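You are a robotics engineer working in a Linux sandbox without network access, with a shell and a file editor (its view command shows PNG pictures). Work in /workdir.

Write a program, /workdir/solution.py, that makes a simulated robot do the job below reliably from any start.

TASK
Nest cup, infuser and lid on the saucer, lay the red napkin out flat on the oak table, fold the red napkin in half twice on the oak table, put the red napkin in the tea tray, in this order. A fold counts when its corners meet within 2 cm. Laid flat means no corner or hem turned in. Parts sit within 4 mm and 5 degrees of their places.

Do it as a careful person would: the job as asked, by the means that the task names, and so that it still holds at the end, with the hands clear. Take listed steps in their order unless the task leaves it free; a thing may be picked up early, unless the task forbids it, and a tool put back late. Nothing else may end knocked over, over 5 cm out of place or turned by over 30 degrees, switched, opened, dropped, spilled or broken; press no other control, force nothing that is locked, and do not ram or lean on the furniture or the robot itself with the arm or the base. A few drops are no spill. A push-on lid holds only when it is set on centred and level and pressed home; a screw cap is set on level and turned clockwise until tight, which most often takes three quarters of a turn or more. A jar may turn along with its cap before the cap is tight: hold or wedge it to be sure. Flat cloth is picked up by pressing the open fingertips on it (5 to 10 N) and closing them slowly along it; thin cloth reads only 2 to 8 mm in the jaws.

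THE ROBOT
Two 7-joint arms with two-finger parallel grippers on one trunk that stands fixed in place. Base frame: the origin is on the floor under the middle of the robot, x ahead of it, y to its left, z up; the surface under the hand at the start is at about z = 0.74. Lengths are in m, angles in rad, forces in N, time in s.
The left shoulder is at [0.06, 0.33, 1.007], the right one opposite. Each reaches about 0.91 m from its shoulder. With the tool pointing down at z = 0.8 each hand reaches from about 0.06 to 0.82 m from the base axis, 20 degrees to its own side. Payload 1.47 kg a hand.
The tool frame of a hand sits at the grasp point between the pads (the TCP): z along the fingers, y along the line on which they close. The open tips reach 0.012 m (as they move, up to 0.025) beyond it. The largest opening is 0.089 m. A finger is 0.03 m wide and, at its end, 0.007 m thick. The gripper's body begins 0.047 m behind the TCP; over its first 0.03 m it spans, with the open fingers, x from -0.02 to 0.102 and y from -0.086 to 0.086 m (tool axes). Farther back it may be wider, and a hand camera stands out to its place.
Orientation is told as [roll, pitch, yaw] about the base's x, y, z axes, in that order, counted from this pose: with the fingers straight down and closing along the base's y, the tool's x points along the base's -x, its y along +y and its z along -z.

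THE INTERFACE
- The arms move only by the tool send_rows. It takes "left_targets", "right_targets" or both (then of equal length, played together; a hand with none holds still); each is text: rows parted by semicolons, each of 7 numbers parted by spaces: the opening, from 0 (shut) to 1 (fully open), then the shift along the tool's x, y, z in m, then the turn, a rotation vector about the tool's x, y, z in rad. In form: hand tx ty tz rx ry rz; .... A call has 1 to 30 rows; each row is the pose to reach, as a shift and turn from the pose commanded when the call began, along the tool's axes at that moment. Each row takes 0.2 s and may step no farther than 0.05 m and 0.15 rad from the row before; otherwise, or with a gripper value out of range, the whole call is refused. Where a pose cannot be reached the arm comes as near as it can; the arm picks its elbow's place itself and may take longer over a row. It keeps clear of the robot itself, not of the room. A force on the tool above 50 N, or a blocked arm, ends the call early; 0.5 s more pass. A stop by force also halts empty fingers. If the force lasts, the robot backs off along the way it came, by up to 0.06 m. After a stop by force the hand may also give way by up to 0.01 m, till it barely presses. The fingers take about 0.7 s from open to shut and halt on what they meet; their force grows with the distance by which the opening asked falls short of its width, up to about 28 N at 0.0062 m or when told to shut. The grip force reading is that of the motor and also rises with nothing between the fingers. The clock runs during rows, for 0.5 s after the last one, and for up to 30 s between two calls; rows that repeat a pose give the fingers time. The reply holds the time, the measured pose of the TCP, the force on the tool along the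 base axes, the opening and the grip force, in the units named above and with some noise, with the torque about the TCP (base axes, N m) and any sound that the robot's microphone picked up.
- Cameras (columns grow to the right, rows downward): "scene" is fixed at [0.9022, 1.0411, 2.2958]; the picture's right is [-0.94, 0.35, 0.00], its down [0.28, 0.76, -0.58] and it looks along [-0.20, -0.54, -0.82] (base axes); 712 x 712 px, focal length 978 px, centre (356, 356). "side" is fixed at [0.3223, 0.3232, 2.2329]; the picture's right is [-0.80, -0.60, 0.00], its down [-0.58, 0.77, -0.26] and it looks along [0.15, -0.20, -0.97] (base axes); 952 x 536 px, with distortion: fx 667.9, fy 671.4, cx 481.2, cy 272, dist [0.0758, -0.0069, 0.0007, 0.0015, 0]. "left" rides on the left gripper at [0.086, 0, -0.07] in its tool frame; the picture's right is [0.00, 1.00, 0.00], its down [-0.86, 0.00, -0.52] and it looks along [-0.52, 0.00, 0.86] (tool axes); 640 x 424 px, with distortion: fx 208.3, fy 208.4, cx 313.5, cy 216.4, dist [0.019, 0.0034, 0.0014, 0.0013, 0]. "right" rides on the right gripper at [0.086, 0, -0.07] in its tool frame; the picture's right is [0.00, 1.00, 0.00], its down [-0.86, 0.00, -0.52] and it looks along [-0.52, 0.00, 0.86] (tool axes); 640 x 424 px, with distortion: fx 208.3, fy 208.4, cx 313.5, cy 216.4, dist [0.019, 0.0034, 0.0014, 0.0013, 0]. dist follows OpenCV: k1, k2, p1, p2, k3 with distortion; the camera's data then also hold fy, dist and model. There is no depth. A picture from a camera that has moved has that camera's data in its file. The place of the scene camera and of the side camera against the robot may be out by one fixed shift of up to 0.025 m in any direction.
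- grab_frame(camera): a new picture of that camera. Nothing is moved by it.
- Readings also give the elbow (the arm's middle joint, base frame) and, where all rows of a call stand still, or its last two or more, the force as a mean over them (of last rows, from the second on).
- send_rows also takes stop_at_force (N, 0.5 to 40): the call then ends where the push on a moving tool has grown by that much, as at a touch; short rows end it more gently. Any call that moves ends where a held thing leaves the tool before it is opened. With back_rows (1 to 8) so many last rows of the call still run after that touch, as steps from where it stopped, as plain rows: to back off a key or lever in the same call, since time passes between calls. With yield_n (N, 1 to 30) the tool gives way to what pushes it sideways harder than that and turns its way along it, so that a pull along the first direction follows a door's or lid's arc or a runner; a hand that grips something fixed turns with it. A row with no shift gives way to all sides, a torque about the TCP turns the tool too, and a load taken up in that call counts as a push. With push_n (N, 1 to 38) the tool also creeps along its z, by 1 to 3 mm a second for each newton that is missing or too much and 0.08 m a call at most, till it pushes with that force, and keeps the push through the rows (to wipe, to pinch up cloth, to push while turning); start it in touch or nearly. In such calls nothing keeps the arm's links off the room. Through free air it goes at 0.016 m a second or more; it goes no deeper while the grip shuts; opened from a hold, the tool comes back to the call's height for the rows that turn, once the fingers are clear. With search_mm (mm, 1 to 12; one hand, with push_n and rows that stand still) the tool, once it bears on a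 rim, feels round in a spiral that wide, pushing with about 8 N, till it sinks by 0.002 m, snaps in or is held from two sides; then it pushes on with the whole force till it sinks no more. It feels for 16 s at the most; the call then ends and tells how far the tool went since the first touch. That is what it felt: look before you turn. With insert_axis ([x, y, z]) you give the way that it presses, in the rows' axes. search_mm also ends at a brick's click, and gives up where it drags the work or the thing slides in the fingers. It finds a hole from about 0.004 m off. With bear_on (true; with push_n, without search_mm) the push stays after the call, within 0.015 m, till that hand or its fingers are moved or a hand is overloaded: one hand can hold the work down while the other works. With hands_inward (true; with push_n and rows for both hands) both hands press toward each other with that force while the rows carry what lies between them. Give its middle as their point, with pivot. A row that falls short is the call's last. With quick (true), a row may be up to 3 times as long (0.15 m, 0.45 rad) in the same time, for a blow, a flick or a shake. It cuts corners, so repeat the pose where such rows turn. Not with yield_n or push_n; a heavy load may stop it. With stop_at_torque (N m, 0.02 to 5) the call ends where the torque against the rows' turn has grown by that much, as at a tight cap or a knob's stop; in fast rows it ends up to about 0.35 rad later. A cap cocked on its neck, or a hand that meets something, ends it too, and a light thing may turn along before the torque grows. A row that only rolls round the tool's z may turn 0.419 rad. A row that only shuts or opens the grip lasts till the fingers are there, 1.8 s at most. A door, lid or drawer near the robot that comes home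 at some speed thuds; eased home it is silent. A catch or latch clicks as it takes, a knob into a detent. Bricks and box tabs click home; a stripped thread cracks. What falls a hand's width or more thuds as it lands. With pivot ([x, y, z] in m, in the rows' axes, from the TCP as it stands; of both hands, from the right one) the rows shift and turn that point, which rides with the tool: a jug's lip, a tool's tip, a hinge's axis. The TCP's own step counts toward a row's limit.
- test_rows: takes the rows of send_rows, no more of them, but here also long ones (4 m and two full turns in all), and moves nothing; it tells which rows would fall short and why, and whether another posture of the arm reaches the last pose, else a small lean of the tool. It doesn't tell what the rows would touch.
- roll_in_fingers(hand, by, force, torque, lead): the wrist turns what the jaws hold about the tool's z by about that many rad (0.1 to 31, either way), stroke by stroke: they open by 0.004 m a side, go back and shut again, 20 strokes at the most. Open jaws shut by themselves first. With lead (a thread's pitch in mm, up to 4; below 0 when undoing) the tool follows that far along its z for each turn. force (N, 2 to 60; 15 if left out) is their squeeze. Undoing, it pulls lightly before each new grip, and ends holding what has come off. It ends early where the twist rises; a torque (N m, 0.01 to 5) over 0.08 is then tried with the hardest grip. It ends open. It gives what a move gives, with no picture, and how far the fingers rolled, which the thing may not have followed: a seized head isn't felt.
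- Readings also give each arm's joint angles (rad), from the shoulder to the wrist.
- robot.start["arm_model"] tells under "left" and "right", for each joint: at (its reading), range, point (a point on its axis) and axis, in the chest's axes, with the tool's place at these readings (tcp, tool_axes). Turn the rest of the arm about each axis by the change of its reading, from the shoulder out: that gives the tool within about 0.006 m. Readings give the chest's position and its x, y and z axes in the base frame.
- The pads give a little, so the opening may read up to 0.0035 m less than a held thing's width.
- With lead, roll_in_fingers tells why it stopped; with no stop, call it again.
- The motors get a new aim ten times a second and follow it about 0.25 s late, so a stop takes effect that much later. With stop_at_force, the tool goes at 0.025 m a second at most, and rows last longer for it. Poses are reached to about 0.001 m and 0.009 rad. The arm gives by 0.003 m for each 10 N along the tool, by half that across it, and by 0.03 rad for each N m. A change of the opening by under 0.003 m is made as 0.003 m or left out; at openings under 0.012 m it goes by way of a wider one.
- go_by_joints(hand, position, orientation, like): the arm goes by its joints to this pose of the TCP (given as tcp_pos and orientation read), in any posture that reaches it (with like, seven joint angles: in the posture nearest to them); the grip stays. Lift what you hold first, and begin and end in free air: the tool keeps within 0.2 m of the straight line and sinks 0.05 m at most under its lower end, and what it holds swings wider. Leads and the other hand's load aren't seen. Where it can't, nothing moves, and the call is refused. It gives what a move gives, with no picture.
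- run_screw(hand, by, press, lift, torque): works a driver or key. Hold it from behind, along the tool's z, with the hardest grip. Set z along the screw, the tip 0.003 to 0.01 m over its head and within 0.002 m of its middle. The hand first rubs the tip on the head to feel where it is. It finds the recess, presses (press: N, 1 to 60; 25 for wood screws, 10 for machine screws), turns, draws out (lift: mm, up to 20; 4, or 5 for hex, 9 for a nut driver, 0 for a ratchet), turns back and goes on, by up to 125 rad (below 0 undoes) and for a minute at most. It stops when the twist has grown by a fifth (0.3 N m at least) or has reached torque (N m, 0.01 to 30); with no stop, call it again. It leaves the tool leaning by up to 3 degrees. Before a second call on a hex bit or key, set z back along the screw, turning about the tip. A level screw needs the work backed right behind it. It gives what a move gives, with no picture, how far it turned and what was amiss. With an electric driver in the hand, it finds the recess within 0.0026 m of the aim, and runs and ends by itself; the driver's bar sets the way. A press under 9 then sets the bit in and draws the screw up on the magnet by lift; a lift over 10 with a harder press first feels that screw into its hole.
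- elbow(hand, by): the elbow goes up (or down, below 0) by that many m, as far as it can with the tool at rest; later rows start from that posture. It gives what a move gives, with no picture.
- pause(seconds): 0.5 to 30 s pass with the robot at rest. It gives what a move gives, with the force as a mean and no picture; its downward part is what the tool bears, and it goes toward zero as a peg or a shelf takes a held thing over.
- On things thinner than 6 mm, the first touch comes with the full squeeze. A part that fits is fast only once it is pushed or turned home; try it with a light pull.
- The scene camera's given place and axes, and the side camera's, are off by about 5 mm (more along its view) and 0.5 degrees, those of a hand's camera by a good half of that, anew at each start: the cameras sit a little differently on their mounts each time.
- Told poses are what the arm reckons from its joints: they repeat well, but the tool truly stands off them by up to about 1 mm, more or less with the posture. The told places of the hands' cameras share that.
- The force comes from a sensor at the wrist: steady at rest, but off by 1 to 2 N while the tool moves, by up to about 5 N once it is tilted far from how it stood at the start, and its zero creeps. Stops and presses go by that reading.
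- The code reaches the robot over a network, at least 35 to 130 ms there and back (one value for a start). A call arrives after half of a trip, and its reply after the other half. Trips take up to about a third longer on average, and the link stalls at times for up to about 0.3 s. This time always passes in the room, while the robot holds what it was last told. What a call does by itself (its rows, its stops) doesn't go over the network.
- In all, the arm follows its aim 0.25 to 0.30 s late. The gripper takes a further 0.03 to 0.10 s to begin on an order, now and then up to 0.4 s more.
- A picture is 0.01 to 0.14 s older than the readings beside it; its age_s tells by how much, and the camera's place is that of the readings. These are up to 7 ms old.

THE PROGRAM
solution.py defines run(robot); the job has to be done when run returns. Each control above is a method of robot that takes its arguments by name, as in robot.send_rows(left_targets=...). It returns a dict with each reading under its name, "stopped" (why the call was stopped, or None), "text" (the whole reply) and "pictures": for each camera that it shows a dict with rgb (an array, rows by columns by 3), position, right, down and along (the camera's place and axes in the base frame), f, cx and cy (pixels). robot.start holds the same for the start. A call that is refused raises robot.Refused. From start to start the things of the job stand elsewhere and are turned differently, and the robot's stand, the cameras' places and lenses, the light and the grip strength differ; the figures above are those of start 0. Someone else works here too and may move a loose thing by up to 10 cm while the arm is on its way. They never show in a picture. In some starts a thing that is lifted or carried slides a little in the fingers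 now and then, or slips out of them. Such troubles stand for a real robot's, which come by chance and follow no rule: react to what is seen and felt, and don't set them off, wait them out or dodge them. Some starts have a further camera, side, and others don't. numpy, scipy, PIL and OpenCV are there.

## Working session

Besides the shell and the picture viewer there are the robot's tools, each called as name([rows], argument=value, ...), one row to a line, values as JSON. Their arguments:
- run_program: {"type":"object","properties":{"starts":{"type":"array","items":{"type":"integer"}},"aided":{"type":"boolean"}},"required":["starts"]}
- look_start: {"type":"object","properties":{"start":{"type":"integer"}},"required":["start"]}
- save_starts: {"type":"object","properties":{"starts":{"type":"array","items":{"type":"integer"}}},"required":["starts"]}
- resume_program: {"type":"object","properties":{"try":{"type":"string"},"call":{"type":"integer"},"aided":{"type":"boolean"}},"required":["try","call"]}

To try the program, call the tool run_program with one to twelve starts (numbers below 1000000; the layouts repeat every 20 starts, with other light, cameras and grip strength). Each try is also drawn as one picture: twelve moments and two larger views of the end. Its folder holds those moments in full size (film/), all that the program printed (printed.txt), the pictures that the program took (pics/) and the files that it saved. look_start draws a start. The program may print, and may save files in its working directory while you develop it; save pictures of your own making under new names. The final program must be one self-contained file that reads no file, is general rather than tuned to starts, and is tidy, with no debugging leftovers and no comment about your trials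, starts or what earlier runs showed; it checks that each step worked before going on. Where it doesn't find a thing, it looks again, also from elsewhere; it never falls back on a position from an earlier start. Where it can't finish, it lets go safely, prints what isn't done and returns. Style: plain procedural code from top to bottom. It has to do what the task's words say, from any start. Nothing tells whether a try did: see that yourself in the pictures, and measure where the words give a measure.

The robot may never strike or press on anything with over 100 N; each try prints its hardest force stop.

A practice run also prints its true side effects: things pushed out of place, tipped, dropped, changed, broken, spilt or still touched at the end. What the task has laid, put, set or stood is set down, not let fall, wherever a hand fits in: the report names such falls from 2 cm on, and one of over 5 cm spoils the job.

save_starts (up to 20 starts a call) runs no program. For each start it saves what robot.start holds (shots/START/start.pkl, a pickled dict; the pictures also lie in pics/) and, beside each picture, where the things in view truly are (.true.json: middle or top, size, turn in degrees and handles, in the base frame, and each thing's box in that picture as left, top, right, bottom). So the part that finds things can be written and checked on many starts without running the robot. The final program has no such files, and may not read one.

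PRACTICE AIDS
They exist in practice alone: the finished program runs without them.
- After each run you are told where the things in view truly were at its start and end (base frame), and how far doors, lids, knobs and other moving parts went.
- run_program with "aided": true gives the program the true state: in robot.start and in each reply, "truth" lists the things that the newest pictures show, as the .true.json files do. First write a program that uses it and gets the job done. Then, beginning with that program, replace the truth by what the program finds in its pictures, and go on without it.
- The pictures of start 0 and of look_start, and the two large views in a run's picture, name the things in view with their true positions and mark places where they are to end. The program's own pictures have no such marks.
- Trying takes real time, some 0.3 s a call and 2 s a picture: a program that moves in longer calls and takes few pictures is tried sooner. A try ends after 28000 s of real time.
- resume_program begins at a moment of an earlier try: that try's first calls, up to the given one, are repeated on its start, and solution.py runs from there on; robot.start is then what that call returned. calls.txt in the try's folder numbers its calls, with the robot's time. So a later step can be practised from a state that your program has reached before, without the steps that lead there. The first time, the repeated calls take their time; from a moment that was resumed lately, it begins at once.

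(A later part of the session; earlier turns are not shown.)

```bash
cd /workdir; cat src/75_stow.py src/90_run.py src/dbg.py exp/w4.py
```

```text
# ---------------------------------------------------------------- putting the napkin in the tray

SWEEP = 0.7
# The way ahead and the height of a stroke that sets the hanging hems on the ground and lays the layers down after them.
LAY = [(-0.17, 0.25), (-0.17, 0.135), (-0.125, 0.118), (-0.085, 0.095), (-0.05, 0.065), (-0.025, 0.033), (-0.02, 0.008), (0, 0.005)]


def plan_carry(view):
    """The pinch that sweeps up the last fold, and the way along the tray in which it is laid down."""
    middle, outward = oblong(view)[0], fold_side(view)
    S['fold side'] = outward
    across = outward[::-1] * [1, -1]
    middle = middle + 0.015 * across
    a, s = np.array([outward, across]) @ (view['outline'] - middle).T
    spot = middle + (a[abs(s) < 0.02].max() - 0.001 - SWEEP * WIDEST / 2) * outward
    S['frame'] = middle, -outward, across; note('carry')  # dbg
    free = S['tray way'] * np.sign((S['tray'] - S['stack']) @ S['tray way'])
    ways = []
    for hand in HANDS:
        for way, goal in ((free, S['tray'] + 0.15 * free), (-free, S['tray'])):
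            turn, goal = wrap(heading(way) - heading(outward)), goal + 0.015 * way[::-1] * [1, -1]
            ways += [dict(grasp, hand=hand, way=way, goal=goal, turn=turn)
                     for grasp in pinches(hand, spot, across, 0.05 * abs(turn) + 0.5 * (hand == 'left'), goal, turn)]
    return min(ways, key=lambda way: way['cost'], default=None)


def roll_out(hand, xy, way, yaw):
    """Draws the napkin along under the open fingertips, so that the edge that the pinch has tucked under rolls out behind it."""
    yaw = min((yaw + np.pi / 2, yaw - np.pi / 2), key=lambda y: abs(wrist_turn(hand, xy, y))
              - 30 * min(0.03, *(tea_room(at(xy + d * way, 0.77), tool(y)) for d in (0, 0.06))))
    p, R = tips_at(hand, at(xy, TRAY_FLOOR), yaw)
    move(hand, p + 0.05 * UP, R=R, opening=0.7)
    move(hand, p - 0.002 * UP, step=0.01)
    play({hand: [(pos(hand) + at(d * way, 0), R, 0.7) for d in [0] * 4 + list(np.linspace(0, 0.06, 8))]}, push_n=7)
    move(hand, pos(hand) + 0.04 * UP, step=0.02)


def carry_to_tray(view):
    """Lifts the folded napkin by all four layers at its last fold and lays it in the free part of the tray."""
    grasp = plan_carry(view)
    if grasp is None:
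        return
    hand, way, goal, yaw = grasp['hand'], grasp['way'], grasp['goal'], grasp['yaw'] + grasp['turn']
    log('   carry', hand, way, goal, round(grasp['cost'], 2), grasp['yaw'], grasp['tilt'], grasp['turn'])  # dbg
    if hand == 'right':
        park('left')
    places = lambda steps: {hand: [(*(goal + ahead * way), TRAY_FLOOR + z, yaw) for ahead, z in steps]}
    aims = aim_pinches(view, {hand: grasp}, SWEEP)
    if aims:
        press(aims, SWEEP)
    if not (aims and pinch([hand], -SWEEP * WIDEST / 2 * S['fold side'])):
        return put_down()
    note('pinch'); look(hand)  # dbg
    lifted = [(*(fingertips(hand)[:2] - 0.03 * S['fold side']), z, grasp['yaw']) for z in (TABLE + 0.1, TRAY_FLOOR + LAY[0][1])]
    if not (lead({hand: lifted}) and lead(places(LAY[:2]), hold=2) and holds(hand)):
        return put_down()
    S['frame'] = goal, -way, way[::-1] * [1, -1]; note('hang'); look(hand)  # dbg
    lead(places(LAY[2:-2]), step=0.02)
    lead(places(LAY[-2:]), step=0.008)
    note('down')  # dbg
    p, R = pos(hand), axes(hand)
    for rows in (((0.005, 0, 0.3), (0.015, 0, 0.6)), ((0.015, 0.02, 0.7), (0.015, 0.045, 0.7))):
        play({hand: [(p + at(ahead * way, z), R, g) for ahead, z, g in rows]})
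    S['held'] = {}
    look(hand)  # dbg
    roll_out(hand, goal - 0.04 * way - 0.015 * way[::-1] * [1, -1], -way, yaw)
    note('end'); look(hand)  # dbg
    lift_off([hand])
    park(hand)
    S['napkin'], S['fold side'] = goal - 0.075 * way, way


# ---------------------------------------------------------------- the job

STEPS = ['nest the cup, the infuser and the lid on the saucer', 'lay the napkin flat', 'fold it twice', 'put it in the tray']


def begin(robot):
    S.update(robot=robot, reply=robot.start, opening={}, shift={}, tilt={}, held={}, released=[], tried=[], unturned=False, doubts=0,
             folds=0, done=0)
    for hand in HANDS:
        S['opening'][hand] = min(1.0, gap(hand) / WIDEST)
        S['shift'][hand] = np.zeros(3)
        S['tilt'][hand] = 0.0


def work_napkin():
    """Looks at the napkin and takes the step that its state asks for, till it lies folded in the tray.

    A fold whose corners do not meet is opened and made anew."""
    tries = 0
    for _ in range(70):
        if dbg_stop(): raise Failed('time')  # dbg
        view, folds = look_at_napkin(), S['folds']
        dbg_view(view)  # dbg
        stowed = tray_room(view['outline']).max() < -0.008
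        if folds == 0:
            corners = flat_corners(view)
            S['done'] = 1 if corners is None else 2
            if corners is None:
                spread_further(view)
            else:
                first_fold(view, corners)
        elif tries > 3 or not is_folded(view, 0.019 if folds == 1 else 0.016):
            S['done'] = 1
            shake_out(view, loose_corners(view), 1.4 * S['one layer'] if tries < 2 else WIDEST)
        elif folds == 1:
            second_fold(view, tries)
        elif stowed:
            S['done'] = 4
            return
        else:
            S['done'] = 3
            locate_stack()
            carry_to_tray(view)
        tries = tries + 1 if S['folds'] == folds else 0
    raise Failed('the napkin does not come to lie as it should')


def run(robot):
    begin(robot)
    try:
        survey()
        nest_tea()
        locate_tray()
        S['done'] = 1
        choose_lane()
        log('lane', S['lane'], S['tray side'], S['edge'], S['stack'], S['tray'], np.degrees(heading(S['tray way'])), S['shift'])  # dbg
        work_napkin()
        if not locate_stack():
            raise Failed('the lid does not show on the nested things any more')
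        print('Done.')
    except (Failed, robot.Refused) as trouble:
        print('Stopped: %s. Not done: %s.' % (trouble, '; '.join(STEPS[S['done']:] or STEPS[:1])))
        if S['held']:
            put_down()
    for hand in HANDS:
        park(hand)
import time, pickle
T0 = time.time()
np.set_printoptions(precision=4, suppress=True, linewidth=220)
def log(*a):
    with open('log.txt', 'a') as f:
        print('%6.1f %4.0f' % (S['reply']['time'], time.time() - T0), *a, file=f)
def save(hand, pic):
    S['n'] = S.get('n', 0) + 1
    with open('shots.txt', 'a') as f:
        print(S['n'], hand, S['reply']['time'], *S['shift'][hand], file=f)
def truth(name, cam='scene'):
    for t in S['robot'].grab_frame(camera=cam).get('truth', []):
        if name in t['name'] and 'centre' in t: return t
def true_log(name, cam, tag=''):
    if 'truth' not in S['robot'].start: return
    t = truth(name, cam)
    if t: log('   TRUE', tag, name, {k: v for k, v in t.items() if k in ('centre', 'tilt', 'foot_top_z', 'own_corners', 'lies_open', 'top_z')})
    return t

def show(v, text=''):
    t = true_log('napkin', 'scene')
    im = np.uint8(np.clip(v['top'] - 8, 0, 255))[::-1, ::-1].copy(); n = im.shape[0]
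    P = lambda p: (int(round(n - 1 - (p[1] - v['corner'][1]) / RES)), int(round(n - 1 - (p[0] - v['corner'][0]) / RES)))
    for p in v['outline'][::3]: im[P(p)[1], P(p)[0]] = (0, 0, 255)
    for p in (t['own_corners'] if t else ()): cv2.circle(im, P(p), 6, (0, 255, 255), 2)
    for k in v.get('tips', ()):
        cv2.line(im, P(k['at']), P(k['at'] + 0.02 * k['in']), (0, 255, 0) if k['match'] > 0.75 else (255, 0, 255) if 'known' in k else (0, 0, 0), 2)
        q = P(k['at'] - 0.018 * k['in']); cv2.putText(im, '%d' % (k['match'] * 100), (q[0] - 12, q[1] + 5), 0, 0.6, (0, 0, 0), 2)
    c = P((v['outline'].min(0) + v['outline'].max(0)) / 2); h = 220
    im = np.pad(im, ((h, h), (h, h), (0, 0)))[c[1]:c[1] + 2 * h, c[0]:c[0] + 2 * h].copy()
    S['v'] = S.get('v', 0) + 1
    cv2.putText(im, '%d t%.0f A%.2f %s %s' % (S['v'], S['reply']['time'], v['area'] / SIDE ** 2, t and t['lies_open'], text), (3, 432), 0, 0.7, (255, 255, 255), 2)
    cv2.imwrite('v%02d.jpg' % S['v'], im[:, :, ::-1])
import os
def ticket(name):
    for k in range(100):
        try:
            os.mkdir('/tmp/tk_%s_%d' % (name, k)); return k
        except FileExistsError: pass
def setup(robot, edge=0.54, lane=0.25, stack=(0.49, -0.45), tray=(0.481, -0.357, 23)):
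    begin(robot); S.update(edge=edge, lane=lane, stack=np.array(stack), tray=np.array(tray[:2])); S['tray way'] = unit(np.radians(tray[2]))
    for h in HANDS:
        if gap(h) < 0.012: S['opening'][h] = 0.0
def tc(cam='scene'):
    return np.array(truth('napkin', cam)['own_corners'])

import traceback
def guarded(f, *a):
    try:
        return f(*a)
    except Failed as e:
        print('FAILED', e); log('FAILED', e)
    except Exception as e:
        print('CRASH', repr(e)[:100]); log(traceback.format_exc())

FILM = []
def snap(hands, tag):
    if not S.get('snap'): return
    for hand in hands:
        pic = S['robot'].grab_frame(camera=hand)['pictures'][hand]
        u, v = project(pic, (pos(hand) + axes(hand) @ [0.014, 0, TIP])[None])[0][0].astype(int)
        im = pic['rgb'][max(v - 70, 0):v + 40, u - 90:u + 90, ::-1].copy()
        cv2.putText(im, '%s %s %.0f' % (hand[0], tag, S['reply']['time']), (2, 10), 0, 0.35, (255, 255, 255), 1)
        FILM.append(im); cv2.imwrite('f%03d_%s.png' % (len(FILM), tag), im)

def pairs(c):
    d = np.linalg.norm(c[:, None] - c, axis=-1)
    return np.round(1000 * np.sort(d[np.triu_indices(4, 1)]))
def note(tag, seen=None):
    if 'truth' not in S['robot'].start: return
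    middle, along, across = S['frame']
    loc = lambda p: np.round(1000 * (np.asarray(p)[..., :2] - middle) @ np.array([along, across]).T).astype(int)
    c = tc()
    if tag == 'start' and 'top' in S:
        T, B = (k[np.argsort(c[k, :2] @ along)] for k in (S['top'][:2], S['top'][2:])); S['order'] = [B[0], T[0], T[1], B[1]]
    elif tag == 'start' or 'order' not in S: S['order'] = np.argsort(c[:, :2] @ along + np.sign((c[:, :2] - middle) @ along) * 10 + c[:, 2] * 20)
    c = c[S['order']]
    log('RES', tag, 'a', loc(c)[:, 0], 's', loc(c)[:, 1], 'z', np.round(1000 * (c[:, 2] - TABLE)).astype(int), 'max', int(pairs(c)[-1]),
        *([None if seen[h] is None else loc(seen[h]) for h in HANDS] if seen else ['tip', loc(fingertips('left')), gap('left'), gap('right')]))
def mark_top():
    if 'truth' in S['robot'].start: S['top'] = np.argsort(tc()[:, 0])

def true_pairs():
    return pairs(tc()) if 'truth' in S['robot'].start else ''
def dbg_stop():
    return time.time() - T0 > S.get('cap', 1e9)
def dbg_view(view):
    pickle.dump(({k: view[k] for k in ('outline', 'area', 'middle', 'tips', 'corner')}, S['folds'], S.get('fold side'), S['stack'], S['tray'], S['tray way']), open('view%02d.pkl' % S['v'], 'wb'))
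def show_close(v, seen):
    im = np.uint8(np.clip(v['top'] - 8, 0, 255))[::-1, ::-1].copy(); n = im.shape[0]
    im = cv2.resize(im, None, fx=3, fy=3, interpolation=cv2.INTER_CUBIC)
    P = lambda p: (int(round(3 * (n - 0.5 - (p[1] - v['corner'][1]) / RES))), int(round(3 * (n - 0.5 - (p[0] - v['corner'][0]) / RES))))
    for p in v['outline'][::2]: cv2.circle(im, P(p), 1, (0, 0, 255), -1)
    if 'truth' in S['robot'].start:
        for p in tc(): cv2.circle(im, P(p), 5, (0, 255, 255), 1)
    for k, p in enumerate(seen): cv2.drawMarker(im, P(p), (0, 255, 0) if k == 0 else (255, 0, 0), cv2.MARKER_CROSS, 10, 1)
    S['c'] = S.get('c', 0) + 1
    im = im[n * 3 // 2 - 150:n * 3 // 2 + 150, n * 3 // 2 - 150:n * 3 // 2 + 150].copy()
    cv2.putText(im, 't%.0f' % S['reply']['time'], (3, 292), 0, 0.6, (255, 255, 255), 2)
    cv2.imwrite('c%02d.jpg' % S['c'], im[:, :, ::-1])

whole = run
def run(robot):
    S['cap'] = 1900
    S['crease'] = (0.4, 0.52)[ticket('b205') % 2]
    guarded(whole, robot)
```

```bash
cd /workdir; cat src/65_flatten.py src/35_see_cloth.py
```

```text
# ---------------------------------------------------------------- laying the napkin flat

NEAR_HEM = 0.30
INSET, FLAP = 0.013, 0.034
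# Strokes (x, z) of the hands. Drawn over the table's near edge, a hem that is turned under comes out again.
OVER_THE_EDGE = [(0.19, 1.08), (0.19, 0.94), (0.30, 0.91), (0.50, 0.795)]
TOWARD_THE_ROBOT = [(0.71, 1.08), (0.70, 1.04), (0.62, 1.005), (0.43, 0.80)]


def choose_lane():
    """y of the middle of the free strip of table on which the napkin is worked."""
    way = S['tray way']
    sides = np.linspace(-0.5, 0.5, 21)
    tray = np.array([S['tray'] + a * TRAY_SIZE[0] * way + b * TRAY_SIZE[1] * np.array([-way[1], way[0]]) for a in sides for b in sides])
    S['tray side'] = tray[tray[:, 0] < 0.72, 1].max()
    S['lane'] = min(max(0.1, S['tray side'] + 0.25), (S['tray side'] + S['edge']) / 2)
    S['napkin'] = np.array([0.58, S['lane']])


def flat_corners(view):
    """The napkin's corners (near right, far right, far left, near left) if it lies flat, else None."""
    _, along, _ = oblong(view)
    if len(view['tips']) < 4 or view['area'] < 0.97 * SIDE ** 2:
        return None
    ways = sorted((unit(heading(along) + np.pi / 4 + k * np.pi / 2) for k in range(4)), key=heading)
    corners = np.array([max((tip['at'] for tip in view['tips']), key=lambda xy: xy @ way) for way in ways])
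    sides = np.roll(corners, -1, 0) - corners
    lengths = np.linalg.norm(sides, axis=1)
    out = np.max([(view['outline'] - c) @ [s[1], -s[0]] / max(n, RES) for c, s, n in zip(corners, sides, lengths)], axis=0)
    log('   flat?', lengths, 'area %.4f' % view['area'], 'out %.4f %.4f' % (out.min(), out.max()), [round(t['match'], 2) for t in view['tips']])  # dbg
    if lengths.min() > SIDE - 0.011 and np.abs(out).max() < 0.011:
        return corners


def tip_worth(tip):
    failures = sum(np.linalg.norm(tip['at'] - xy) < 0.02 for xy in S['tried'])
    return tip['match'] + is_corner(tip) + 0.3 * max(0.0, 1.9 - tip['angle']) - 0.8 * failures


def neighbours(a, b):
    """Whether two tips are true corners with one hem between them: their checks then differ."""
    return is_corner(a) and is_corner(b) and (a['kind'] - b['kind']) % 2 == 1


def tip_pinches(hand, tip, toward, goal=None, then=None):
    """The ways to pinch a tip. The cloth rises best along its weave; the ridge should point toward the other hand."""
    if tip['match'] > TRUE_CORNER:
        u, v = sorted((unit(heading(tip['in']) + s * np.pi / 4) for s in (-1, 1)), key=lambda hem: -(hem @ toward))
        options = [(INSET * u + FLAP * v, u, -v, 0.0, INSET), (FLAP * u + INSET * v, v, -u, 0.6, FLAP + 0.017)]
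    else:
        u = unit(heading(tip['in']) + np.clip(wrap(heading(toward) - heading(tip['in'])), -0.8, 0.8))
        options = [(0.028 * tip['in'], unit(tip['weave'] + k * np.pi / 2), -tip['in'], 0.2, 0.035) for k in (0, 1)]
        options += [(0.026 * tip['in'], tip['in'], np.zeros(2), 0.0 if tip['angle'] < 1.1 else 0.5, 0.03)]
    turn = 0.0 if then is None else wrap(heading(then) - heading(u))
    return [dict(way, turn=turn, inset=inset, flap=np.sign(flap @ way['pose'][1][:2, 1]), end=np.sign(-offset @ way['pose'][1][:2, 0]))
            for offset, ridge, flap, cost, inset in options for way in pinches(hand, tip['at'] + offset, ridge, cost, goal, turn)]


def stroke_of(view, left, right):
    """The way along x in which the hands lead the napkin with its face up, and the x at which they end."""
    across = left['at'] - right['at']
    if (view['middle'] - right['at']) @ [across[1], -across[0]] > 0:
        return -1, NEAR_HEM + 0.035
    return 1, NEAR_HEM + SIDE - 0.045


def choose_tips(view):
    """The two tips that are best to lift the napkin by, and the pinches for them (None if out of reach)."""
    options = []
    heap = view['area'] < 0.8 * SIDE ** 2
    tips = sorted(view['tips'], key=tip_worth)[-6:]
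    for a in tips:
        for b in tips:
            apart = a['at'] - b['at']
            diagonal = heap and is_corner(a) and is_corner(b) and not neighbours(a, b)
            if (0.12 if heap else 0.24) < np.linalg.norm(apart) < SIDE + 0.012 and apart[1] > -0.3 * abs(apart[0]) and not diagonal:
                way, end = stroke_of(view, a, b)
                grasps = pinch_pair(*(tip_pinches(hand, tip, -side * apart, np.array([end, S['lane'] + side * 0.15]), [0, -side])
                                      for hand, tip, side in (('left', a, 1), ('right', b, -1))))
                worth = tip_worth(a) + tip_worth(b) + min(np.linalg.norm(apart), 0.3)
                if heap:
                    worth += neighbours(a, b) * (3 if grasps else 1) + 0.5 * apart[1]
                else:
                    worth += 3 * way - 2.5 * (apart[1] > abs(apart[0])) * S['unturned']
                if grasps:
                    worth += 0.6 - 0.5 * (grasps['left']['cost'] + grasps['right']['cost'])
                if grasps or (view['area'] < 0.45 * SIDE ** 2 and b['at'][0] > 0.5):
                    options.append((worth, a, b, grasps))
    if not options:
        return None, tips[-1], None
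    left, right, grasps = max(options, key=lambda option: option[0])[1:]
    apart = left['at'] - right['at']
    S['unturned'] = not heap and apart[1] > abs(apart[0])
    return left, right, grasps


def drag(tip):
    """The left hand draws the napkin by a tip to where the right hand reaches it."""
    goal = np.array([0.38, S['lane'] - 0.11])
    ways = [way for side in (-1, 1) for way in tip_pinches('left', tip, unit(heading(tip['in']) + side * 0.7))]
    grasp = min(ways, key=lambda way: way['cost'], default=None)
    if grasp is None:
        raise Failed('the napkin is out of reach')
    if pinch_tips({'left': tip}, {'left': grasp}):
        start = fingertips('left')[:2]
        if np.linalg.norm(start - goal) > 0.2:
            turn = wrap(heading(start - goal) - heading(tip['in']))
            yaw = np.pi + heading(goal - SHOULDER['left']) + np.clip(wrist_turn('left', goal, grasp['yaw']) + turn, -2.4, 2.4)
            lead({'left': [(*start, TABLE + 0.05, grasp['yaw']), (*(goal + SKIM * unit(heading(start - goal))), TABLE + 0.04, yaw)]})
            skim('left', goal, yaw)
            S['napkin'] = goal + [0.14, 0.11]
        else:
            lay_in_line('left')
    put_down()


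def shake_out(view, ways=(), thickest=WIDEST):
    """Lifts the napkin by one corner, if it can by one that points one of these ways, so that it falls open, and lays it out."""
    hand = napkin_hand()
    inner = {'at': view['middle'], 'in': unit(0), 'match': 0.0, 'angle': np.pi, 'weave': 0.0}
    loose = lambda tip: any((tip['at'] - view['middle']) @ way > 0.1 and tip['in'] @ way < -0.8 for way in ways)
    options = [(tip_worth(tip) + 2 * loose(tip) - way['cost'], tip, way) for tip in view['tips'] + [inner]
               for side in (-1, 1) for way in tip_pinches(hand, tip, unit(heading(tip['in']) + side * 0.7))]
    if not options:
        raise Failed('the napkin is out of reach')
    _, tip, grasp = max(options, key=lambda option: option[0])
    log('shake', hand, tip['at'], round(tip['match'], 2))  # dbg
    if pinch_tips({hand: tip}, {hand: grasp}) and gap(hand) < thickest:
        S['folds'] = 0
        lay_in_line(hand)
    put_down()


def spread_and_lay(view, left, right, grasps):
    """Lifts the napkin by two tips, draws them apart and lays it down in one long stroke."""
    if not pinch_tips({'left': left, 'right': right}, grasps):
        return put_down()
    way, end = stroke_of(view, left, right)
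    yaws = {}
    for hand, grasp in grasps.items():
        spot = np.array([0.5, S['lane'] + OUTWARD[hand] * 0.15])
        yaws[hand] = np.pi + heading(spot - SHOULDER[hand]) + np.clip(wrist_turn(hand, spot, grasp['yaw']) + grasp['turn'], -2.5, 2.5)
    places = lambda half, *steps: {hand: [(x, S['lane'] + OUTWARD[hand] * half, z, yaws[hand]) for x, z in steps] for hand in HANDS}
    half = np.linalg.norm(fingertips('left') - fingertips('right')) / 2
    full = (SIDE - grasps['left']['inset'] - grasps['right']['inset']) / 2 - 0.001
    one_hem = neighbours(left, right) and min(left['match'], right['match']) > TRUE_CORNER
    if half > full - 0.006 or (one_hem and view['area'] < 0.8 * SIDE ** 2):
        half = full = max(full, min(half, 0.152))
    log('   lay', 'way', way, 'half %.3f' % half, [(round(wrap(g['yaw']), 1), g['tilt'], round(g['turn'], 1), round(g['inset'], 3)) for g in grasps.values()])  # dbg
    if not (lead({hand: [(*fingertips(hand)[:2], 0.9, grasps[hand]['yaw'])] for hand in HANDS}, step=0.04)
            and lead(places(half, (0.44, 1.09)), step=0.04)):
        return put_down()
    if half < full:
        half = full if lead(places(full, (0.44, 1.09)), step=0.002, stop_at_force=2) else (fingertips('left') - fingertips('right'))[1] / 2 - 0.005
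        log('   taut %.3f' % (2 * half), gap('left'), gap('right'))  # dbg
    stroke = OVER_THE_EDGE if way > 0 else TOWARD_THE_ROBOT
    if all(holds(hand) for hand in HANDS) and lead(places(half, (0.44, 1.09), stroke[0]), step=0.03, hold=3):
        snap(HANDS, 'hang')  # dbg
        if lead(places(half, *stroke[1:], (end - way * 0.03, TABLE + 0.036))):
            lead(places(half, (end - way * SKIM, TABLE + 0.005), (end, TABLE + 0.004)), step=0.008)
    S['napkin'] = np.array([0.48, S['lane']])
    put_down()


def spread_further(view):
    """One step toward a flat napkin: by two tips if both hands reach them, else by one."""
    if napkin_hand() == 'right':
        return shake_out(view)
    left, right, grasps = choose_tips(view)
    log('pair' if grasps else 'drag', *[(t['at'], round(t['match'], 2), int(t['kind'])) for t in (left, right) if t])  # dbg
    if grasps:
        spread_and_lay(view, left, right, grasps)
    else:
        drag(right)
# ---------------------------------------------------------------- seeing the napkin

RES = 0.001
PERIOD = 0.0298
SLIVER = 0.0035
TRUE_CORNER = 0.8


def disc(radius):
    n = 2 * int(round(radius / RES)) + 1
    return cv2.getStructuringElement(cv2.MORPH_ELLIPSE, (n, n))


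def local_mean(values, where, width):
    small = lambda image: cv2.GaussianBlur(cv2.resize(np.float32(image), None, fx=0.125, fy=0.125, interpolation=cv2.INTER_AREA), (0, 0), width / RES / 8)
    mean = (small(values * where) + 1e-4 * np.median(values[where])) / (small(where) + 1e-4)
    return cv2.resize(mean, values.shape[::-1])


def smooth_ground(top, ring):
    """What joins the ring round the napkin with no edge in between, such as a gleam on the tray."""
    slope = np.hypot(*np.gradient(np.log(top), axis=(0, 1))).max(-1)
    label = cv2.connectedComponents(np.uint8(slope < 0.018), connectivity=4)[1]
    joined = np.uint8(np.isin(label, label[ring & (label > 0)]))
    return cv2.erode(cv2.dilate(joined, disc(0.005)), disc(0.003)) > 0


def map_cloth(pic, middle, reach):
    """A map of the table round middle with the napkin's outline, or None if the napkin is not there."""
    n = int(2 * reach / RES) // 8 * 8
    corner, z = np.asarray(middle[:2]) - reach, ground(middle) + 0.001
    free = np.zeros(pic['rgb'].shape[:2], np.uint8)
    free[2:int(pic['cy']) + 28, 2:-2] = 1
    seen = topview(pic, corner, (n, n), RES, z, free) > 0
    top = cv2.GaussianBlur(topview(pic, corner, (n, n), RES, z).astype(np.float32), (0, 0), 1) + 8
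    redness, yellowness = np.log(top[..., 0] / top[..., 1]), np.log(top[..., 1] / top[..., 2])
    table = seen & (corner[1] + RES * np.arange(n) < S['edge'] + 0.004)
    if table.sum() < 5000:
        return None
    dye = redness - yellowness
    plain, strongest = np.percentile(dye[table], [10, 99.7])
    red = cv2.morphologyEx(np.uint8(table & (dye > plain + np.clip(0.65 * (strongest - plain), 0.42, 0.65))), cv2.MORPH_OPEN, disc(0.002))
    count, label, stats, _ = cv2.connectedComponentsWithStats(cv2.dilate(red, disc(0.02)))
    if red.sum() < 300:
        return None
    red &= label == 1 + stats[1:, cv2.CC_STAT_AREA].argmax()
    away = cv2.distanceTransform(1 - red, cv2.DIST_L2, 3) * RES
    core = cv2.morphologyEx(red, cv2.MORPH_CLOSE, disc(0.012)) > 0
    bare = table & (away > 0.038)
    if bare.sum() < 300:
        return None
    not_oak = bare & (yellowness < 0.7 * np.median(yellowness[bare]))
    table[(not_oak.sum(1) > 0.6 * bare.sum(1)) & (corner[0] + RES * np.arange(n) < 0.28)] = False
    ring, pale = table & bare & (away < 0.085), core & (away > 0.003)
    if ring.sum() < 300 or pale.sum() < 100:
        return None
    low, high = local_mean(yellowness, pale, 0.05), local_mean(yellowness, ring, 0.03)
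    cover = (high - yellowness) / np.maximum(high - low, 0.08)
    tray = tray_room(corner + RES * np.moveaxis(np.mgrid[:n, :n], 0, -1)) < -0.008
    if min((tray & ring).sum(), (tray & core).sum()) > 300:
        dark, bright = (np.median(top[tray & part, 0]) for part in (ring, core))
        cover[tray] = ((top[..., 0] - dark) / (bright - dark) * ~smooth_ground(top, ring))[tray]
    cover = np.maximum(cover, dye - local_mean(dye, ring, 0.03)) * table * (away < 0.044)
    mask = cv2.morphologyEx(np.uint8((cover > 0.5) | (cv2.erode(np.uint8(core), disc(0.003)) > 0)), cv2.MORPH_OPEN, disc(0.002))
    outline = max(cv2.findContours(mask, cv2.RETR_EXTERNAL, cv2.CHAIN_APPROX_NONE)[0], key=cv2.contourArea)
    mask = cv2.drawContours(mask * 0, [outline], 0, 1, -1)
    outline = corner + RES * outline[:, 0, ::-1]
    if np.sum(outline[:, 0] * np.roll(outline[:, 1], -1) - outline[:, 1] * np.roll(outline[:, 0], -1)) < 0:
        outline = outline[::-1]
    return {'corner': corner, 'mask': np.float32(mask), 'seen': np.float32(seen), 'outline': outline, 'red': np.clip(redness, -1, 1.5),
            'area': mask.sum() * RES ** 2, 'middle': corner + RES * np.argwhere(mask).mean(0),
            'whole': bool(seen[cv2.dilate(mask, disc(0.006)) > 0].all()), 'top': top}


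def sample(view, layer, pts):
    ij = np.float32((pts - view['corner']) / RES).reshape(-1, pts.shape[-2], 2)
    return cv2.remap(view[layer], ij[..., 1], ij[..., 0], cv2.INTER_LINEAR).reshape(pts.shape[:-1])


def corner_likeness(view, places, hems):
    """How like each of the four kinds of corner the checks are, for corners at these places with these hems."""
    steps = np.arange(0.0015, 0.046, 0.003)
    u, v = (g.ravel() for g in np.meshgrid(steps, steps))
    weight = np.exp(-(u + v) / 0.05)
    stripe = lambda t: np.tanh(2 * np.sin(2 * np.pi * (t - SLIVER) / PERIOD))
    patterns = np.array([(a * stripe(u) + 1.6) * (b * stripe(v) + 1.6) for a, b in ((1, 1), (1, -1), (-1, -1), (-1, 1))])
    patterns -= np.average(patterns, 1, weight)[:, None]
    patterns *= weight / np.sqrt((patterns ** 2) @ weight)[:, None]
    red = sample(view, 'red', places[:, None] + np.c_[u, v] @ hems)
    red -= np.average(red, 1, weight)[:, None]
    return red @ patterns.T / np.sqrt((red ** 2) @ weight + 1e-3)[:, None]


def grid(reach, step):
    return np.stack(np.meshgrid(*[np.arange(-reach, reach + step / 2, step)] * 2), -1).reshape(-1, 2)


def fit_corner(view, tip, inward):
    """Fits a corner of the napkin, hems and checks, near a tip of the outline: place, way in, kind and match."""
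    rim = np.arange(0.004, 0.036, 0.004)
    inner = np.array([np.r_[rim, rim * 0 + 0.0035], np.r_[rim * 0 + 0.0035, rim]])
    outer = np.array([np.r_[rim - 0.004, rim * 0 - 0.004, -0.003], np.r_[rim * 0 - 0.004, rim - 0.004, -0.003]])
    places = tip + grid(0.0075, 0.0015)
    best = {'match': -1}
    for way in heading(inward) + np.radians(np.arange(-24, 25, 4)):
        hems = np.array([unit(way - np.pi / 4), unit(way + np.pi / 4)])
        inside, outside = (sample(view, 'mask', places[:, None] + band.T @ hems).mean(1) for band in (inner, outer))
        match = corner_likeness(view, places, hems) * np.clip(inside - outside, 0, 1)[:, None]
        i, kind = np.unravel_index(match.argmax(), match.shape)
        if match[i, kind] > best['match']:
            best = {'at': places[i], 'in': unit(way), 'kind': int(kind), 'match': float(match[i, kind])}
    return best


def outermost(view, way):
    return view['outline'][(view['outline'] @ way).argmax()]


def top_corner(view, outward):
    """The corner of the topmost layer that points this way, told by its checks: its place, its hems and its likeness."""
    tip = outermost(view, outward)
    way = weave(view, tip - 0.05 * outward)
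    way += np.pi / 2 * round(wrap(heading(-outward) - np.pi / 4 - way) / (np.pi / 2))
    fits = []
    for turn in way + np.radians(np.arange(-6, 7, 3)):
        hems = np.array([unit(turn), unit(turn + np.pi / 2)])
        places = tip + (grid(0.018, 0.001) + 0.006) @ hems
        places = places[sample(view, 'mask', (places + 0.003 * hems.sum(0))[None])[0] > 0.5]
        fits += [(place, hems, alike) for place, alike in zip(places, corner_likeness(view, places, hems).max(1))]
    return max(fits, key=lambda fit: fit[2] + 5 * fit[0] @ outward)


def weave(view, xy):
    """The direction of the checks round a place, up to quarter turns."""
    steps = np.arange(-0.021, 0.022, 0.002)
    pts = xy + np.stack(np.meshgrid(steps, steps, indexing='ij'), -1)
    gx, gy = np.gradient(sample(view, 'red', pts))
    slope = (gx + 1j * gy) * cv2.erode(sample(view, 'mask', pts), np.ones((5, 5)))
    return np.angle((slope ** 4 / (np.abs(slope) ** 2 + 1e-6)).sum()) / 4


def find_tips(view):
    """The tips of the outline. A tip's match is high where it is a true corner that lies flat."""
    outline = view['outline']
    length = np.r_[0, np.cumsum(np.linalg.norm(np.diff(outline, axis=0, append=outline[:1]), axis=1))]
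    along = np.arange(0, length[-1], 0.002)
    pts = np.stack([np.interp(along, length[:-1], outline[:, k], period=length[-1]) for k in (0, 1)], -1)
    ahead, behind = (sum(np.roll(pts, -side * k, 0) - pts for k in range(4, 16)) for side in (1, -1))
    angle = (heading(behind.T) - heading(ahead.T)) % (2 * np.pi)
    tips = []
    for i in np.argsort(angle):
        if angle[i] > 2.4 or len(tips) > 11:
            break
        near = np.arange(i - 8, i + 9) % len(pts)
        if angle[i] <= angle[near].min() and sample(view, 'seen', pts[i] + 0.006 * unit(np.arange(6)).T).min() > 0.5:
            inward = unit(heading(ahead[i]) + angle[i] / 2)
            tip = fit_corner(view, pts[i], inward)
            if tip['match'] < TRUE_CORNER:
                tip.update({'at': pts[i], 'in': inward})
            if all(np.linalg.norm(tip['at'] - other['at']) > 0.012 for other in tips):
                tips.append(dict(tip, angle=angle[i], weave=weave(view, pts[i] + 0.03 * inward)))
    return tips


def oblong(view):
    """The least rectangle round the napkin: its middle, the way of its long side, and its size."""
    middle, size, angle = cv2.minAreaRect(np.float32(view['outline']))
    return np.array(middle), unit(np.radians(angle) + (size[0] < size[1]) * np.pi / 2), np.sort(size)[::-1]


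def shift_between(view, close, xy):
    """How far a close map shows the checks round xy from where an earlier map has them, and how alike the maps are (0 to 1)."""
    patch = xy + grid(0.05, 0.0025)
    patch = patch[(sample(view, 'mask', patch) > 0.5) & (sample(close, 'seen', patch) > 0.5)]
    shifts = grid(0.009, 0.001)
    if len(patch) < 100:
        return np.zeros(2), 0.0
    likeness = np.nan_to_num(np.corrcoef(sample(view, 'red', patch), sample(close, 'red', patch + shifts[:, None]))[0, 1:])
    shift = shifts[likeness.argmax()] * (likeness.max() > 0.6)
    around = xy + grid(0.18, 0.004)
    around = around[sample(close, 'seen', around + shift) > 0.5]
    before, now = sample(view, 'mask', around), sample(close, 'mask', around + shift)
    log('   shift', shift * 1000, 'likeness %.2f overlap %.2f' % (likeness.max(), np.minimum(before, now).sum() / np.maximum(before, now).sum()))  # dbg
    return shift, min(likeness.max() + 0.25, np.minimum(before, now).sum() / np.maximum(before, now).sum())
```

```bash
cd /workdir; cat src/20_cam.py src/25_survey.py src/30_see_tea.py src/50_survey.py src/55_tea.py; cat tools/r.sh tools/b.sh; ls runs | tail -20
```

```text
# ---------------------------------------------------------------- cameras

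def project(pic, pts):
    """Pixels of points given in the base frame, and their depth."""
    d = np.asarray(pts, float) - pic['position']
    z = d @ pic['along']
    zs = np.maximum(z, 1e-3)
    x, y = d @ pic['right'] / zs, d @ pic['down'] / zs
    k1, k2, p1, p2, k3 = pic.get('dist', np.zeros(5))
    r2 = np.minimum(x * x + y * y, 9.0)
    k = 1 + r2 * (k1 + r2 * (k2 + r2 * k3))
    u = (x * k + 2 * p1 * x * y + p2 * (r2 + 2 * x * x)) * pic['f'] + pic['cx']
    v = (y * k + p1 * (r2 + 2 * y * y) + 2 * p2 * x * y) * pic.get('fy', pic['f']) + pic['cy']
    return np.stack([u, v], -1), z


def topview(pic, corner, size, res, z, image=None):
    """The picture as a map of the level plane at z: rows run along x, columns along y."""
    X, Y = np.meshgrid(corner[0] + res * np.arange(size[0]), corner[1] + res * np.arange(size[1]), indexing='ij')
    uv, depth = project(pic, np.stack([X, Y, np.full_like(X, z)], -1))
    uv = uv.astype(np.float32)
    uv[depth < 0.01] = -10
    return cv2.remap(pic['rgb'] if image is None else image, uv[..., 0], uv[..., 1], cv2.INTER_LINEAR)
# ---------------------------------------------------------------- seeing the table and the tray

def find_tray(pic):
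    """The tray, a dark rectangle on the light table: its middle, its long direction and how well it shows."""
    res, corner = 0.005, np.array([0.10, -0.85])
    top = topview(pic, corner, (190, 250), res, TRAY_FLOOR + 0.01)[..., 0].astype(np.float32)
    seen = cv2.erode(np.uint8(top > 0), np.ones((7, 7)))
    light = cv2.GaussianBlur(np.log(top + 10), (0, 0), 1.2)
    rise = [cv2.Sobel(light, cv2.CV_32F, *order) / 8 * seen for order in ((0, 1), (1, 0))]
    i, j = np.mgrid[-56:57, -56:57] * res
    best = (0.0, None, 0.0)
    for angle in np.radians(np.arange(0, 180, 1.5)):
        score = 0
        for way, (length, width) in ((unit(angle), TRAY_SIZE), (unit(angle + np.pi / 2), TRAY_SIZE[::-1])):
            u, v = i * way[0] + j * way[1], j * way[0] - i * way[1]
            k = np.sign(u) * np.exp(-0.5 * ((np.abs(u) - length / 2) / 0.004) ** 2) * (np.abs(v) < width / 2 - 0.015)
            slope = np.tanh((rise[0] * way[0] + rise[1] * way[1]) / 0.12)
            score = score + cv2.filter2D(np.float32(slope), -1, np.float32(k / np.abs(k).sum() / 2))
        if score.max() > best[0]:
            best = (score.max(), corner + res * np.array(np.unravel_index(score.argmax(), score.shape)), angle)
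    return best[1], best[2], best[0]


def find_left_edge(pic):
    """y of the table's left edge: the first change of colour that runs all along the table. None if there is none."""
    res, corner = 0.002, np.array([0.42, 0.24])
    top = cv2.GaussianBlur(topview(pic, corner, (180, 230), res, TABLE).astype(np.float32), (0, 0), 1)
    change = np.abs(top[:, 4:] - top[:, :-4]).sum(-1) / (top[:, :-4].sum(-1) + 30)
    line = np.percentile(change, 40, axis=0)
    if line.max() < 0.10:
        return None
    first = np.argmax(line > 0.10)
    return corner[1] + res * (first + line[first:first + 4].argmax() + 2)


def tray_room(xy):
    """How far places are outside the tray's rim."""
    over = np.abs((np.asarray(xy)[..., :2] - S['tray']) @ np.array([S['tray way'], S['tray way'][::-1] * [-1, 1]]).T) - TRAY_SIZE / 2
    return np.linalg.norm(np.maximum(over, 0), axis=-1) + np.minimum(over.max(-1), 0)


def ground(xy):
    return TRAY_FLOOR if tray_room(xy) < 0 else TABLE

# ---------------------------------------------------------------- seeing the tea things

# For each round thing: its circles as (radius, height over its foot).
CIRCLES = {
    'saucer': [(0.055, 0.012), (0.023, 0.012)],
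    'cup': [(0.0282, 0.075), (0.024, 0.075)],
    'infuser': [(0.0282, 0.063), (0.0218, 0.063)],
    'lid': [(0.0287, 0.011), (0.008, 0.031)],
}


def edge_field(top, res):
    """Direction of the edges in a top view, as a doubled angle of length up to 1."""
    smooth = cv2.GaussianBlur(top.astype(np.float32), (0, 0), 0.8)
    g = cv2.Sobel(smooth, cv2.CV_32F, 0, 1) / 8 + 1j * cv2.Sobel(smooth, cv2.CV_32F, 1, 0) / 8
    floor = 0.02 * (smooth.sum(-1) / 3 + 30) * (res / 0.001) ** 0.5
    return (g * g).sum(-1) / ((np.abs(g) ** 2).sum(-1) + 3 * floor ** 2)


def spread(image, radius, res, width, turns=0):
    """Mean of an image over a ring round each pixel, weighted by the ring's direction if turns is 2."""
    n = int((radius + 2 * width) / res) + 1
    i, j = np.mgrid[-n:n + 1, -n:n + 1] * res
    w = np.exp(-0.5 * ((np.hypot(i, j) - radius) / width) ** 2)
    k = w * np.exp(1j * turns * np.arctan2(j, i)) / w.sum()
    out = cv2.filter2D(np.float32(image.real), -1, np.float32(k.real))
    return out + cv2.filter2D(np.float32(image.imag), -1, np.float32(k.imag)) if turns else out


def find_round(pic, name, around, reach, foot, res, by_colour=True):
    """Middle (x, y) of a tea thing that stands at the height foot, and how well it shows (0 to 1)."""
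    n = int(2 * (reach + 0.07) / res) + 1
    corner = np.asarray(around[:2]) - (n - 1) / 2 * res
    score = np.zeros((n, n), np.float32)
    for (radius, height), share in zip(CIRCLES[name], (0.7, 0.3) if name in ('saucer', 'lid') else (0.5, 0.5)):
        top = topview(pic, corner, (n, n), res, foot + height)
        score += share * spread(edge_field(top, res), radius, res, max(0.0007, 0.6 * res), 2)
    top = topview(pic, corner, (n, n), res, foot + CIRCLES[name][0][1]).astype(np.float32) + 4
    green = (top[..., 1] - top[..., 0]) / (top[..., 1] + top[..., 0])
    blue = top[..., 2] / top.max(-1)
    light = top.sum(-1) / 3
    ring = lambda image, radius: spread(image, radius, res, 0.002)
    if name == 'saucer':
        fits = (ring(blue, 0.042) > 0.6) & (ring(light, 0.042) > 1.25 * ring(light, 0.064))
    elif name == 'infuser':
        fits = (ring(blue, 0.022) > 0.66) & (ring(green, 0.022) < 0.025)
    else:
        hollow = ring(light, 0.018) < 0.8 * ring(light, 0.0265)
        fits = (ring(green, 0.022) > 0.02) & (hollow if name == 'cup' else ~hollow)
    i, j = np.mgrid[:n, :n] - (n - 1) / 2
    best = np.where((fits | (not by_colour)) & (np.hypot(i, j) * res <= reach), score, 0)
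    i, j = np.unravel_index(best.argmax(), best.shape)
    if best[i, j] <= 0:
        return np.asarray(around[:2], float), 0.0
    near = np.maximum(score[i - 2:i + 3, j - 2:j + 3] - 0.8 * score[i, j], 0)
    shift = (np.mgrid[-2:3, -2:3] * near).sum((1, 2)) / near.sum()
    return corner + (np.array([i, j]) + shift) * res, float(score[i, j])


FINGERTIP = np.array([0.0142, 0.0482, 0.0115])


def camera_shift(pic, p, R):
    """How far a hand's camera sits off its told place (tool axes), from the open fingertips over the bare table."""
    tips = [p + R @ (FINGERTIP * [1, side, 1]) for side in (-1, 1)]
    grey = pic['rgb'][..., 0].astype(np.float32)
    seen = []
    for u, v in project(pic, tips)[0].round().astype(int):
        patch = cv2.resize(grey[v - 25:v + 26, u - 35:u + 36], None, fx=5, fy=5, interpolation=cv2.INTER_CUBIC)
        dark = patch < (np.percentile(patch, 5) + np.median(patch[:25])) / 2
        _, label = cv2.connectedComponents(np.uint8(dark))
        if not label[-1].any():
            return None
        dark = label == np.bincount(label[-1][label[-1] > 0]).argmax()
        row = np.argmax(dark.sum(1) > 25)
        if row < 10 or row > 200 or not 45 < dark[row + 15].sum() < 115:
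            return None
        seen.append([u - 35 + (np.nonzero(dark[row + 15])[0].mean() + 0.5) / 5 - 0.5, v - 25 + row / 5 - 0.5])
    miss = lambda t: (project(dict(pic, position=pic['position'] + R @ t), tips)[0] - seen).ravel()
    fit = least_squares(miss, np.zeros(3), x_scale=0.001)
    return fit.x if np.abs(fit.fun).max() < 1.5 and np.linalg.norm(fit.x) < 0.015 else None
# ---------------------------------------------------------------- looking round

PARK = {'left': np.array([0.42, 0.46, 1.10]), 'right': np.array([0.45, -0.36, 1.10])}
TRAY_VIEWS = [(0.58, -0.25, 1.10), (0.60, -0.08, 1.06), (0.60, -0.42, 1.06), (0.45, -0.25, 1.06)]


def go(hand, p, R):
    """Goes to a pose through free air, by the joints if it is far or turned much."""
    turn = Rotation.from_matrix(axes(hand).T @ R).magnitude()
    if (turn > 0.8 or np.linalg.norm(p - pos(hand)) > 0.25) and min(p[2], pos(hand)[2]) > 0.9 and jump(hand, p, R):
        return True
    return move(hand, p, R=R)


def park(hand):
    if pos(hand)[2] < 0.95:
        move(hand, at(pos(hand), 0.96))
    if np.linalg.norm(pos(hand) - PARK[hand]) > 0.01 and not jump(hand, PARK[hand], tool()):
        move(hand, PARK[hand], R=tool())


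def calibrate(hand, poses):
    """Measures where the hand's camera truly sits, from its own fingertips in front of the light table."""
    brightest = 0
    for p, R in poses:
        go(hand, p, R)
        pic = look(hand)
        brightest = np.maximum(brightest, pic['rgb'])
        shift = camera_shift(dict(pic, rgb=brightest), pos(hand), axes(hand))
        log('shift', hand, shift)  # dbg
        if shift is not None:
            S['shift'][hand] = shift
            return


def locate_tray():
    """Looks from one place after another where the tray stands. True if it shows."""
    for view in TRAY_VIEWS:
        go('right', np.array(view), tool())
        middle, angle, score = find_tray(look('right'))
        if score > 0.5:
            S['tray'], S['tray way'] = middle, unit(angle)
            log('tray', middle, np.degrees(angle), score)  # dbg
            return True
    return False


def survey():
    """Finds the tray and the table's left edge, and measures how the hands' cameras sit."""
    grip(HANDS, 1.0)
    if pos('right')[1] < -0.4:
        move('right', PARK['right'])
    park('left')
    calibrate('right', [(np.array([x, y, 0.98]), tool(np.pi / 2)) for x, y in ((0.58, 0.02), (0.62, 0.04), (0.55, 0.0))])
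    if not locate_tray():
        raise Failed('the tea tray is not found')
    for x, y in ((0.60, 0.36), (0.62, 0.48), (0.58, 0.28)):
        go('left', np.array([x, y, 1.08]), tool())
        S['edge'] = find_left_edge(look('left'))
        if S['edge']:
            break
    else:
        raise Failed("the table's edge is not found")
    calibrate('left', [(np.array([x, S['edge'] - dy, 0.91]), tool()) for x, dy in ((0.52, 0.2), (0.6, 0.19), (0.55, 0.23))])
    park('left')
    log('edge', S['edge'])  # dbg

# ---------------------------------------------------------------- nesting the tea things

HEIGHT = {'saucer': 0.012, 'cup': 0.075, 'infuser': 0.063, 'lid': 0.031}
BASE = {'cup': 'saucer', 'infuser': 'cup', 'lid': 'infuser'}
NESTED_FOOT = {'saucer': TRAY_FLOOR, 'cup': 0.7497, 'infuser': 0.7726, 'lid': 0.8287}
# For each thing: the width that is gripped, the opening to come with, and the fingertips' height over its foot.
GRASP = {'cup': (0.057, 0.9, 0.050), 'infuser': (0.057, 0.9, 0.054), 'lid': (0.017, 0.5, 0.021)}


def find_in_tray(name):
    """Looks over the tray, from one place after another, till the thing shows standing. Its middle, or None."""
    for view in TRAY_VIEWS:
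        go('right', np.array(view), tool())
        pic = look('right')
        S['places'] = {other: find_round(pic, other, S['tray'], 0.36, TRAY_FLOOR, 0.002) for other in HEIGHT}
        log('find', name, S['places'][name])  # dbg
        if S['places'][name][1] > 0.45:
            return S['places'][name][0]


def find_near(pic, name, xy, foot, reach, least=0.3):
    """A thing's middle from close by, or None."""
    xy, score = find_round(pic, name, xy, reach, foot, 0.0015)
    if score > 0.3:
        xy, score = find_round(pic, name, xy, 0.005, foot, 0.0006)
    log('   near', name, xy, '%.2f' % score)  # dbg
    return xy if score > least else None


def free_yaw(name, xy):
    """The hand's turn that leaves the open fingers the most room."""
    others = [p for other, (p, score) in S['places'].items()
              if other not in (name, 'saucer') and score > 0.45 and np.linalg.norm(p - xy) > 0.04]

    def merit(yaw):
        fingers = [xy + side * 0.045 * unit(yaw + np.pi / 2) for side in (-1, 1)]
        room = min([np.linalg.norm(f - p) for f in fingers for p in others] + [0.08])
        return room - 0.005 * abs(yaw - np.pi)

    return max(np.pi + np.linspace(-1.4, 1.4, 15), key=merit)


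def pick(name, xy, foot):
    """Grips a tea thing from above and lifts it a little. True if it is in the hand."""
    width, opening, tips = GRASP[name]
    yaw = free_yaw(name, xy)
    R, z = tool(yaw), foot + tips + tip_reach(width / WIDEST)
    hover = max(foot + HEIGHT[name], TRAY_FLOOR + HEIGHT['cup']) + 0.05
    go('right', at(xy, max(hover, 0.93)), R)
    move('right', at(xy + 0.02 * unit(yaw), hover), opening=opening)
    for _ in range(4):
        seen = find_near(look('right'), name, xy, foot, 0.13)
        if seen is None:
            return False
        moved, xy = np.linalg.norm(seen - xy), seen
        if moved < 0.012:
            break
        move('right', at(xy + 0.02 * unit(yaw), hover))
    move('right', at(xy, hover), at(xy, foot + HEIGHT[name] + 0.04))
    clear = move('right', at(xy, z), step=0.005, stop_at_force=4)
    seen = find_near(look('right'), name, xy, foot, 0.03) if clear else None
    if seen is None or np.linalg.norm(seen - xy) > 0.008:
        move('right', at(xy, hover))
        return False
    if np.linalg.norm(seen - xy) > 0.001:
        move('right', at(seen, z))
    touch = width / WIDEST
    grip(['right'], touch + 0.1, touch + 0.04, touch - 0.02, 0.0)
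    log('gripped', name, gap('right'))  # dbg
    if abs(gap('right') - width) < 0.007 and move('right', pos('right') + 0.02 * UP, step=0.01):
        return True
    grip(['right'], opening)
    move('right', at(pos('right'), hover))
    return False


def find_held(pic, name, held):
    """Where the held thing's foot is, counted from the TCP. It may have slid from where it was taken to be."""
    tries = [(*find_round(pic, name, pos('right'), 0.006, (pos('right') + held)[2] + dz, 0.0008, False), dz) for dz in np.arange(-0.012, 0.0041, 0.001)]
    xy, score, dz = max(tries, key=lambda t: t[1])
    log('   held', name, (xy - pos('right')[:2]) * 1000, 'dz %.0f' % (dz * 1000), '%.2f' % score)  # dbg
    return at(xy - pos('right')[:2], held[2] + dz) if score > 0.35 else held


def carry_low(name, held, goal):
    """Carries the held thing to a place, no higher than it must to clear the tray's rim and the other things."""
    things = [(p, TRAY_FLOOR + HEIGHT[other]) for other, (p, score) in S['places'].items() if other != name and score > 0.45]
    things.append((S['stack'], NESTED_FOOT[BASE[name]] + HEIGHT[BASE[name]]))
    clear = lambda xy: max([TRAY_FLOOR + 0.016] + [top for p, top in things if np.linalg.norm(p - xy) < 0.09]) + 0.016
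    way = np.linspace(pos('right')[:2], goal, int(np.linalg.norm(goal - pos('right')[:2]) / 0.018) + 2)
    move('right', *(at(xy, clear(xy) - held[2]) for xy in way), step=0.02)
    return gap('right') > GRASP[name][0] - 0.007


def let_go(name):
    touch = GRASP[name][0] / WIDEST
    grip(['right'], touch - 0.02, touch + 0.04, touch + 0.1, GRASP[name][1])
    move('right', pos('right') + 0.05 * UP, step=0.015)


def set_on(name, correction, home):
    """Sets the held thing on its base and lets go. If it does not go on, it is stood back at home."""
    base, (width, _, tips) = BASE[name], GRASP[name]
    held = -(tips + tip_reach(width / WIDEST)) * UP
    rim = NESTED_FOOT[base] + HEIGHT[base]
    back = -axes('right')[:2, 0] * 0.055
    for _ in range(4):
        if not carry_low(name, held, S['stack'] + back):
            return
        pic = look('right')
        seen = find_near(pic, base, S['stack'], NESTED_FOOT[base], 0.13)
        if seen is None:
            move('right', pos('right') + 0.08 * UP)
            seen = find_near(look('right'), base, S['stack'], NESTED_FOOT[base], 0.13)
        if seen is None:
            continue
        moved, S['stack'] = np.linalg.norm(seen - S['stack']), seen
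        if moved < 0.012:
            held = find_held(pic, name, held)
            move('right', at(S['stack'] + correction, rim + 0.012) - held, step=0.012)
            move('right', at(S['stack'] + correction, NESTED_FOOT[name] - 0.014) - held, step=0.004, stop_at_force=4)
            log('down', name, 'high %.4f' % ((pos('right') + held)[2] - NESTED_FOOT[name]), S['reply']['right_wrist_force'], gap('right'))  # dbg
            if (pos('right') + held)[2] < NESTED_FOOT[name] + 0.006:
                return let_go(name)
            break
    if carry_low(name, held, home):
        move('right', at(home, TRAY_FLOOR - 0.014) - held, step=0.004, stop_at_force=4)
        let_go(name)


def nest(name):
    """Puts a tea thing on its base, and looks from above whether it sits centred."""
    xy, foot, correction = find_in_tray(name), TRAY_FLOOR, np.zeros(2)
    home = xy
    for _ in range(8):
        if xy is None:
            raise Failed('the %s is not found standing' % name)
        if pick(name, xy, foot):
            set_on(name, correction, home)
        move('right', at(pos('right'), 0.93), at(S['stack'] - axes('right')[:2, 0] * 0.06, 0.93), opening=1.0)
        xy, foot = find_near(look('right'), name, S['stack'], NESTED_FOOT[name], 0.012, 0.55), NESTED_FOOT[name]
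        if xy is None:
            xy, foot = find_in_tray(name), TRAY_FLOOR
        elif np.linalg.norm(xy - S['stack']) > 0.0026:
            correction = correction + 0.7 * (S['stack'] - xy)
        else:
            return
    raise Failed('the %s does not sit centred on the %s' % (name, BASE[name]))


def nest_tea():
    S['stack'] = find_in_tray('saucer')
    if S['stack'] is None:
        raise Failed('the saucer is not found')
    for name in BASE:
        nest(name)


def locate_stack():
    """Looks where the tray and the nested things stand now. True if the lid shows on top of them."""
    park('left')
    locate_tray()
    for back in (0.06, 0.02, 0.1):
        move('right', at(S['stack'] - [back, 0], 1.02), at(S['stack'] - [back, 0], 0.95), R=tool(), opening=1.0)
        seen = find_near(look('right'), 'lid', S['stack'], NESTED_FOOT['lid'], 0.12, 0.5)
        if seen is not None:
            S['stack'] = seen
            break
    park('right')
    return seen is not None
#!/bin/bash
# r.sh RUN : the RES lines of a run
grep -E "RES|stop:|strip\?|Error|FAILED" /workdir/runs/$1*/log.txt | sed -E 's/array//g; s/np.float64//g' | cut -c1-${2:-140}
#!/bin/bash
# build: all of src plus the given experiment files
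cd /workdir; tools/mk.sh src/[0-9]*.py src/dbg.py "$@"
200_start31
200_start35
200_start37
200_start38
201_start31
202_start31
203_start31
204_start31
205_start41
205_start42
205_start44
205_start45
205_start46
205_start47
205_start48
205_start49
205_start50
205_start52
205_start53
205_start56
```

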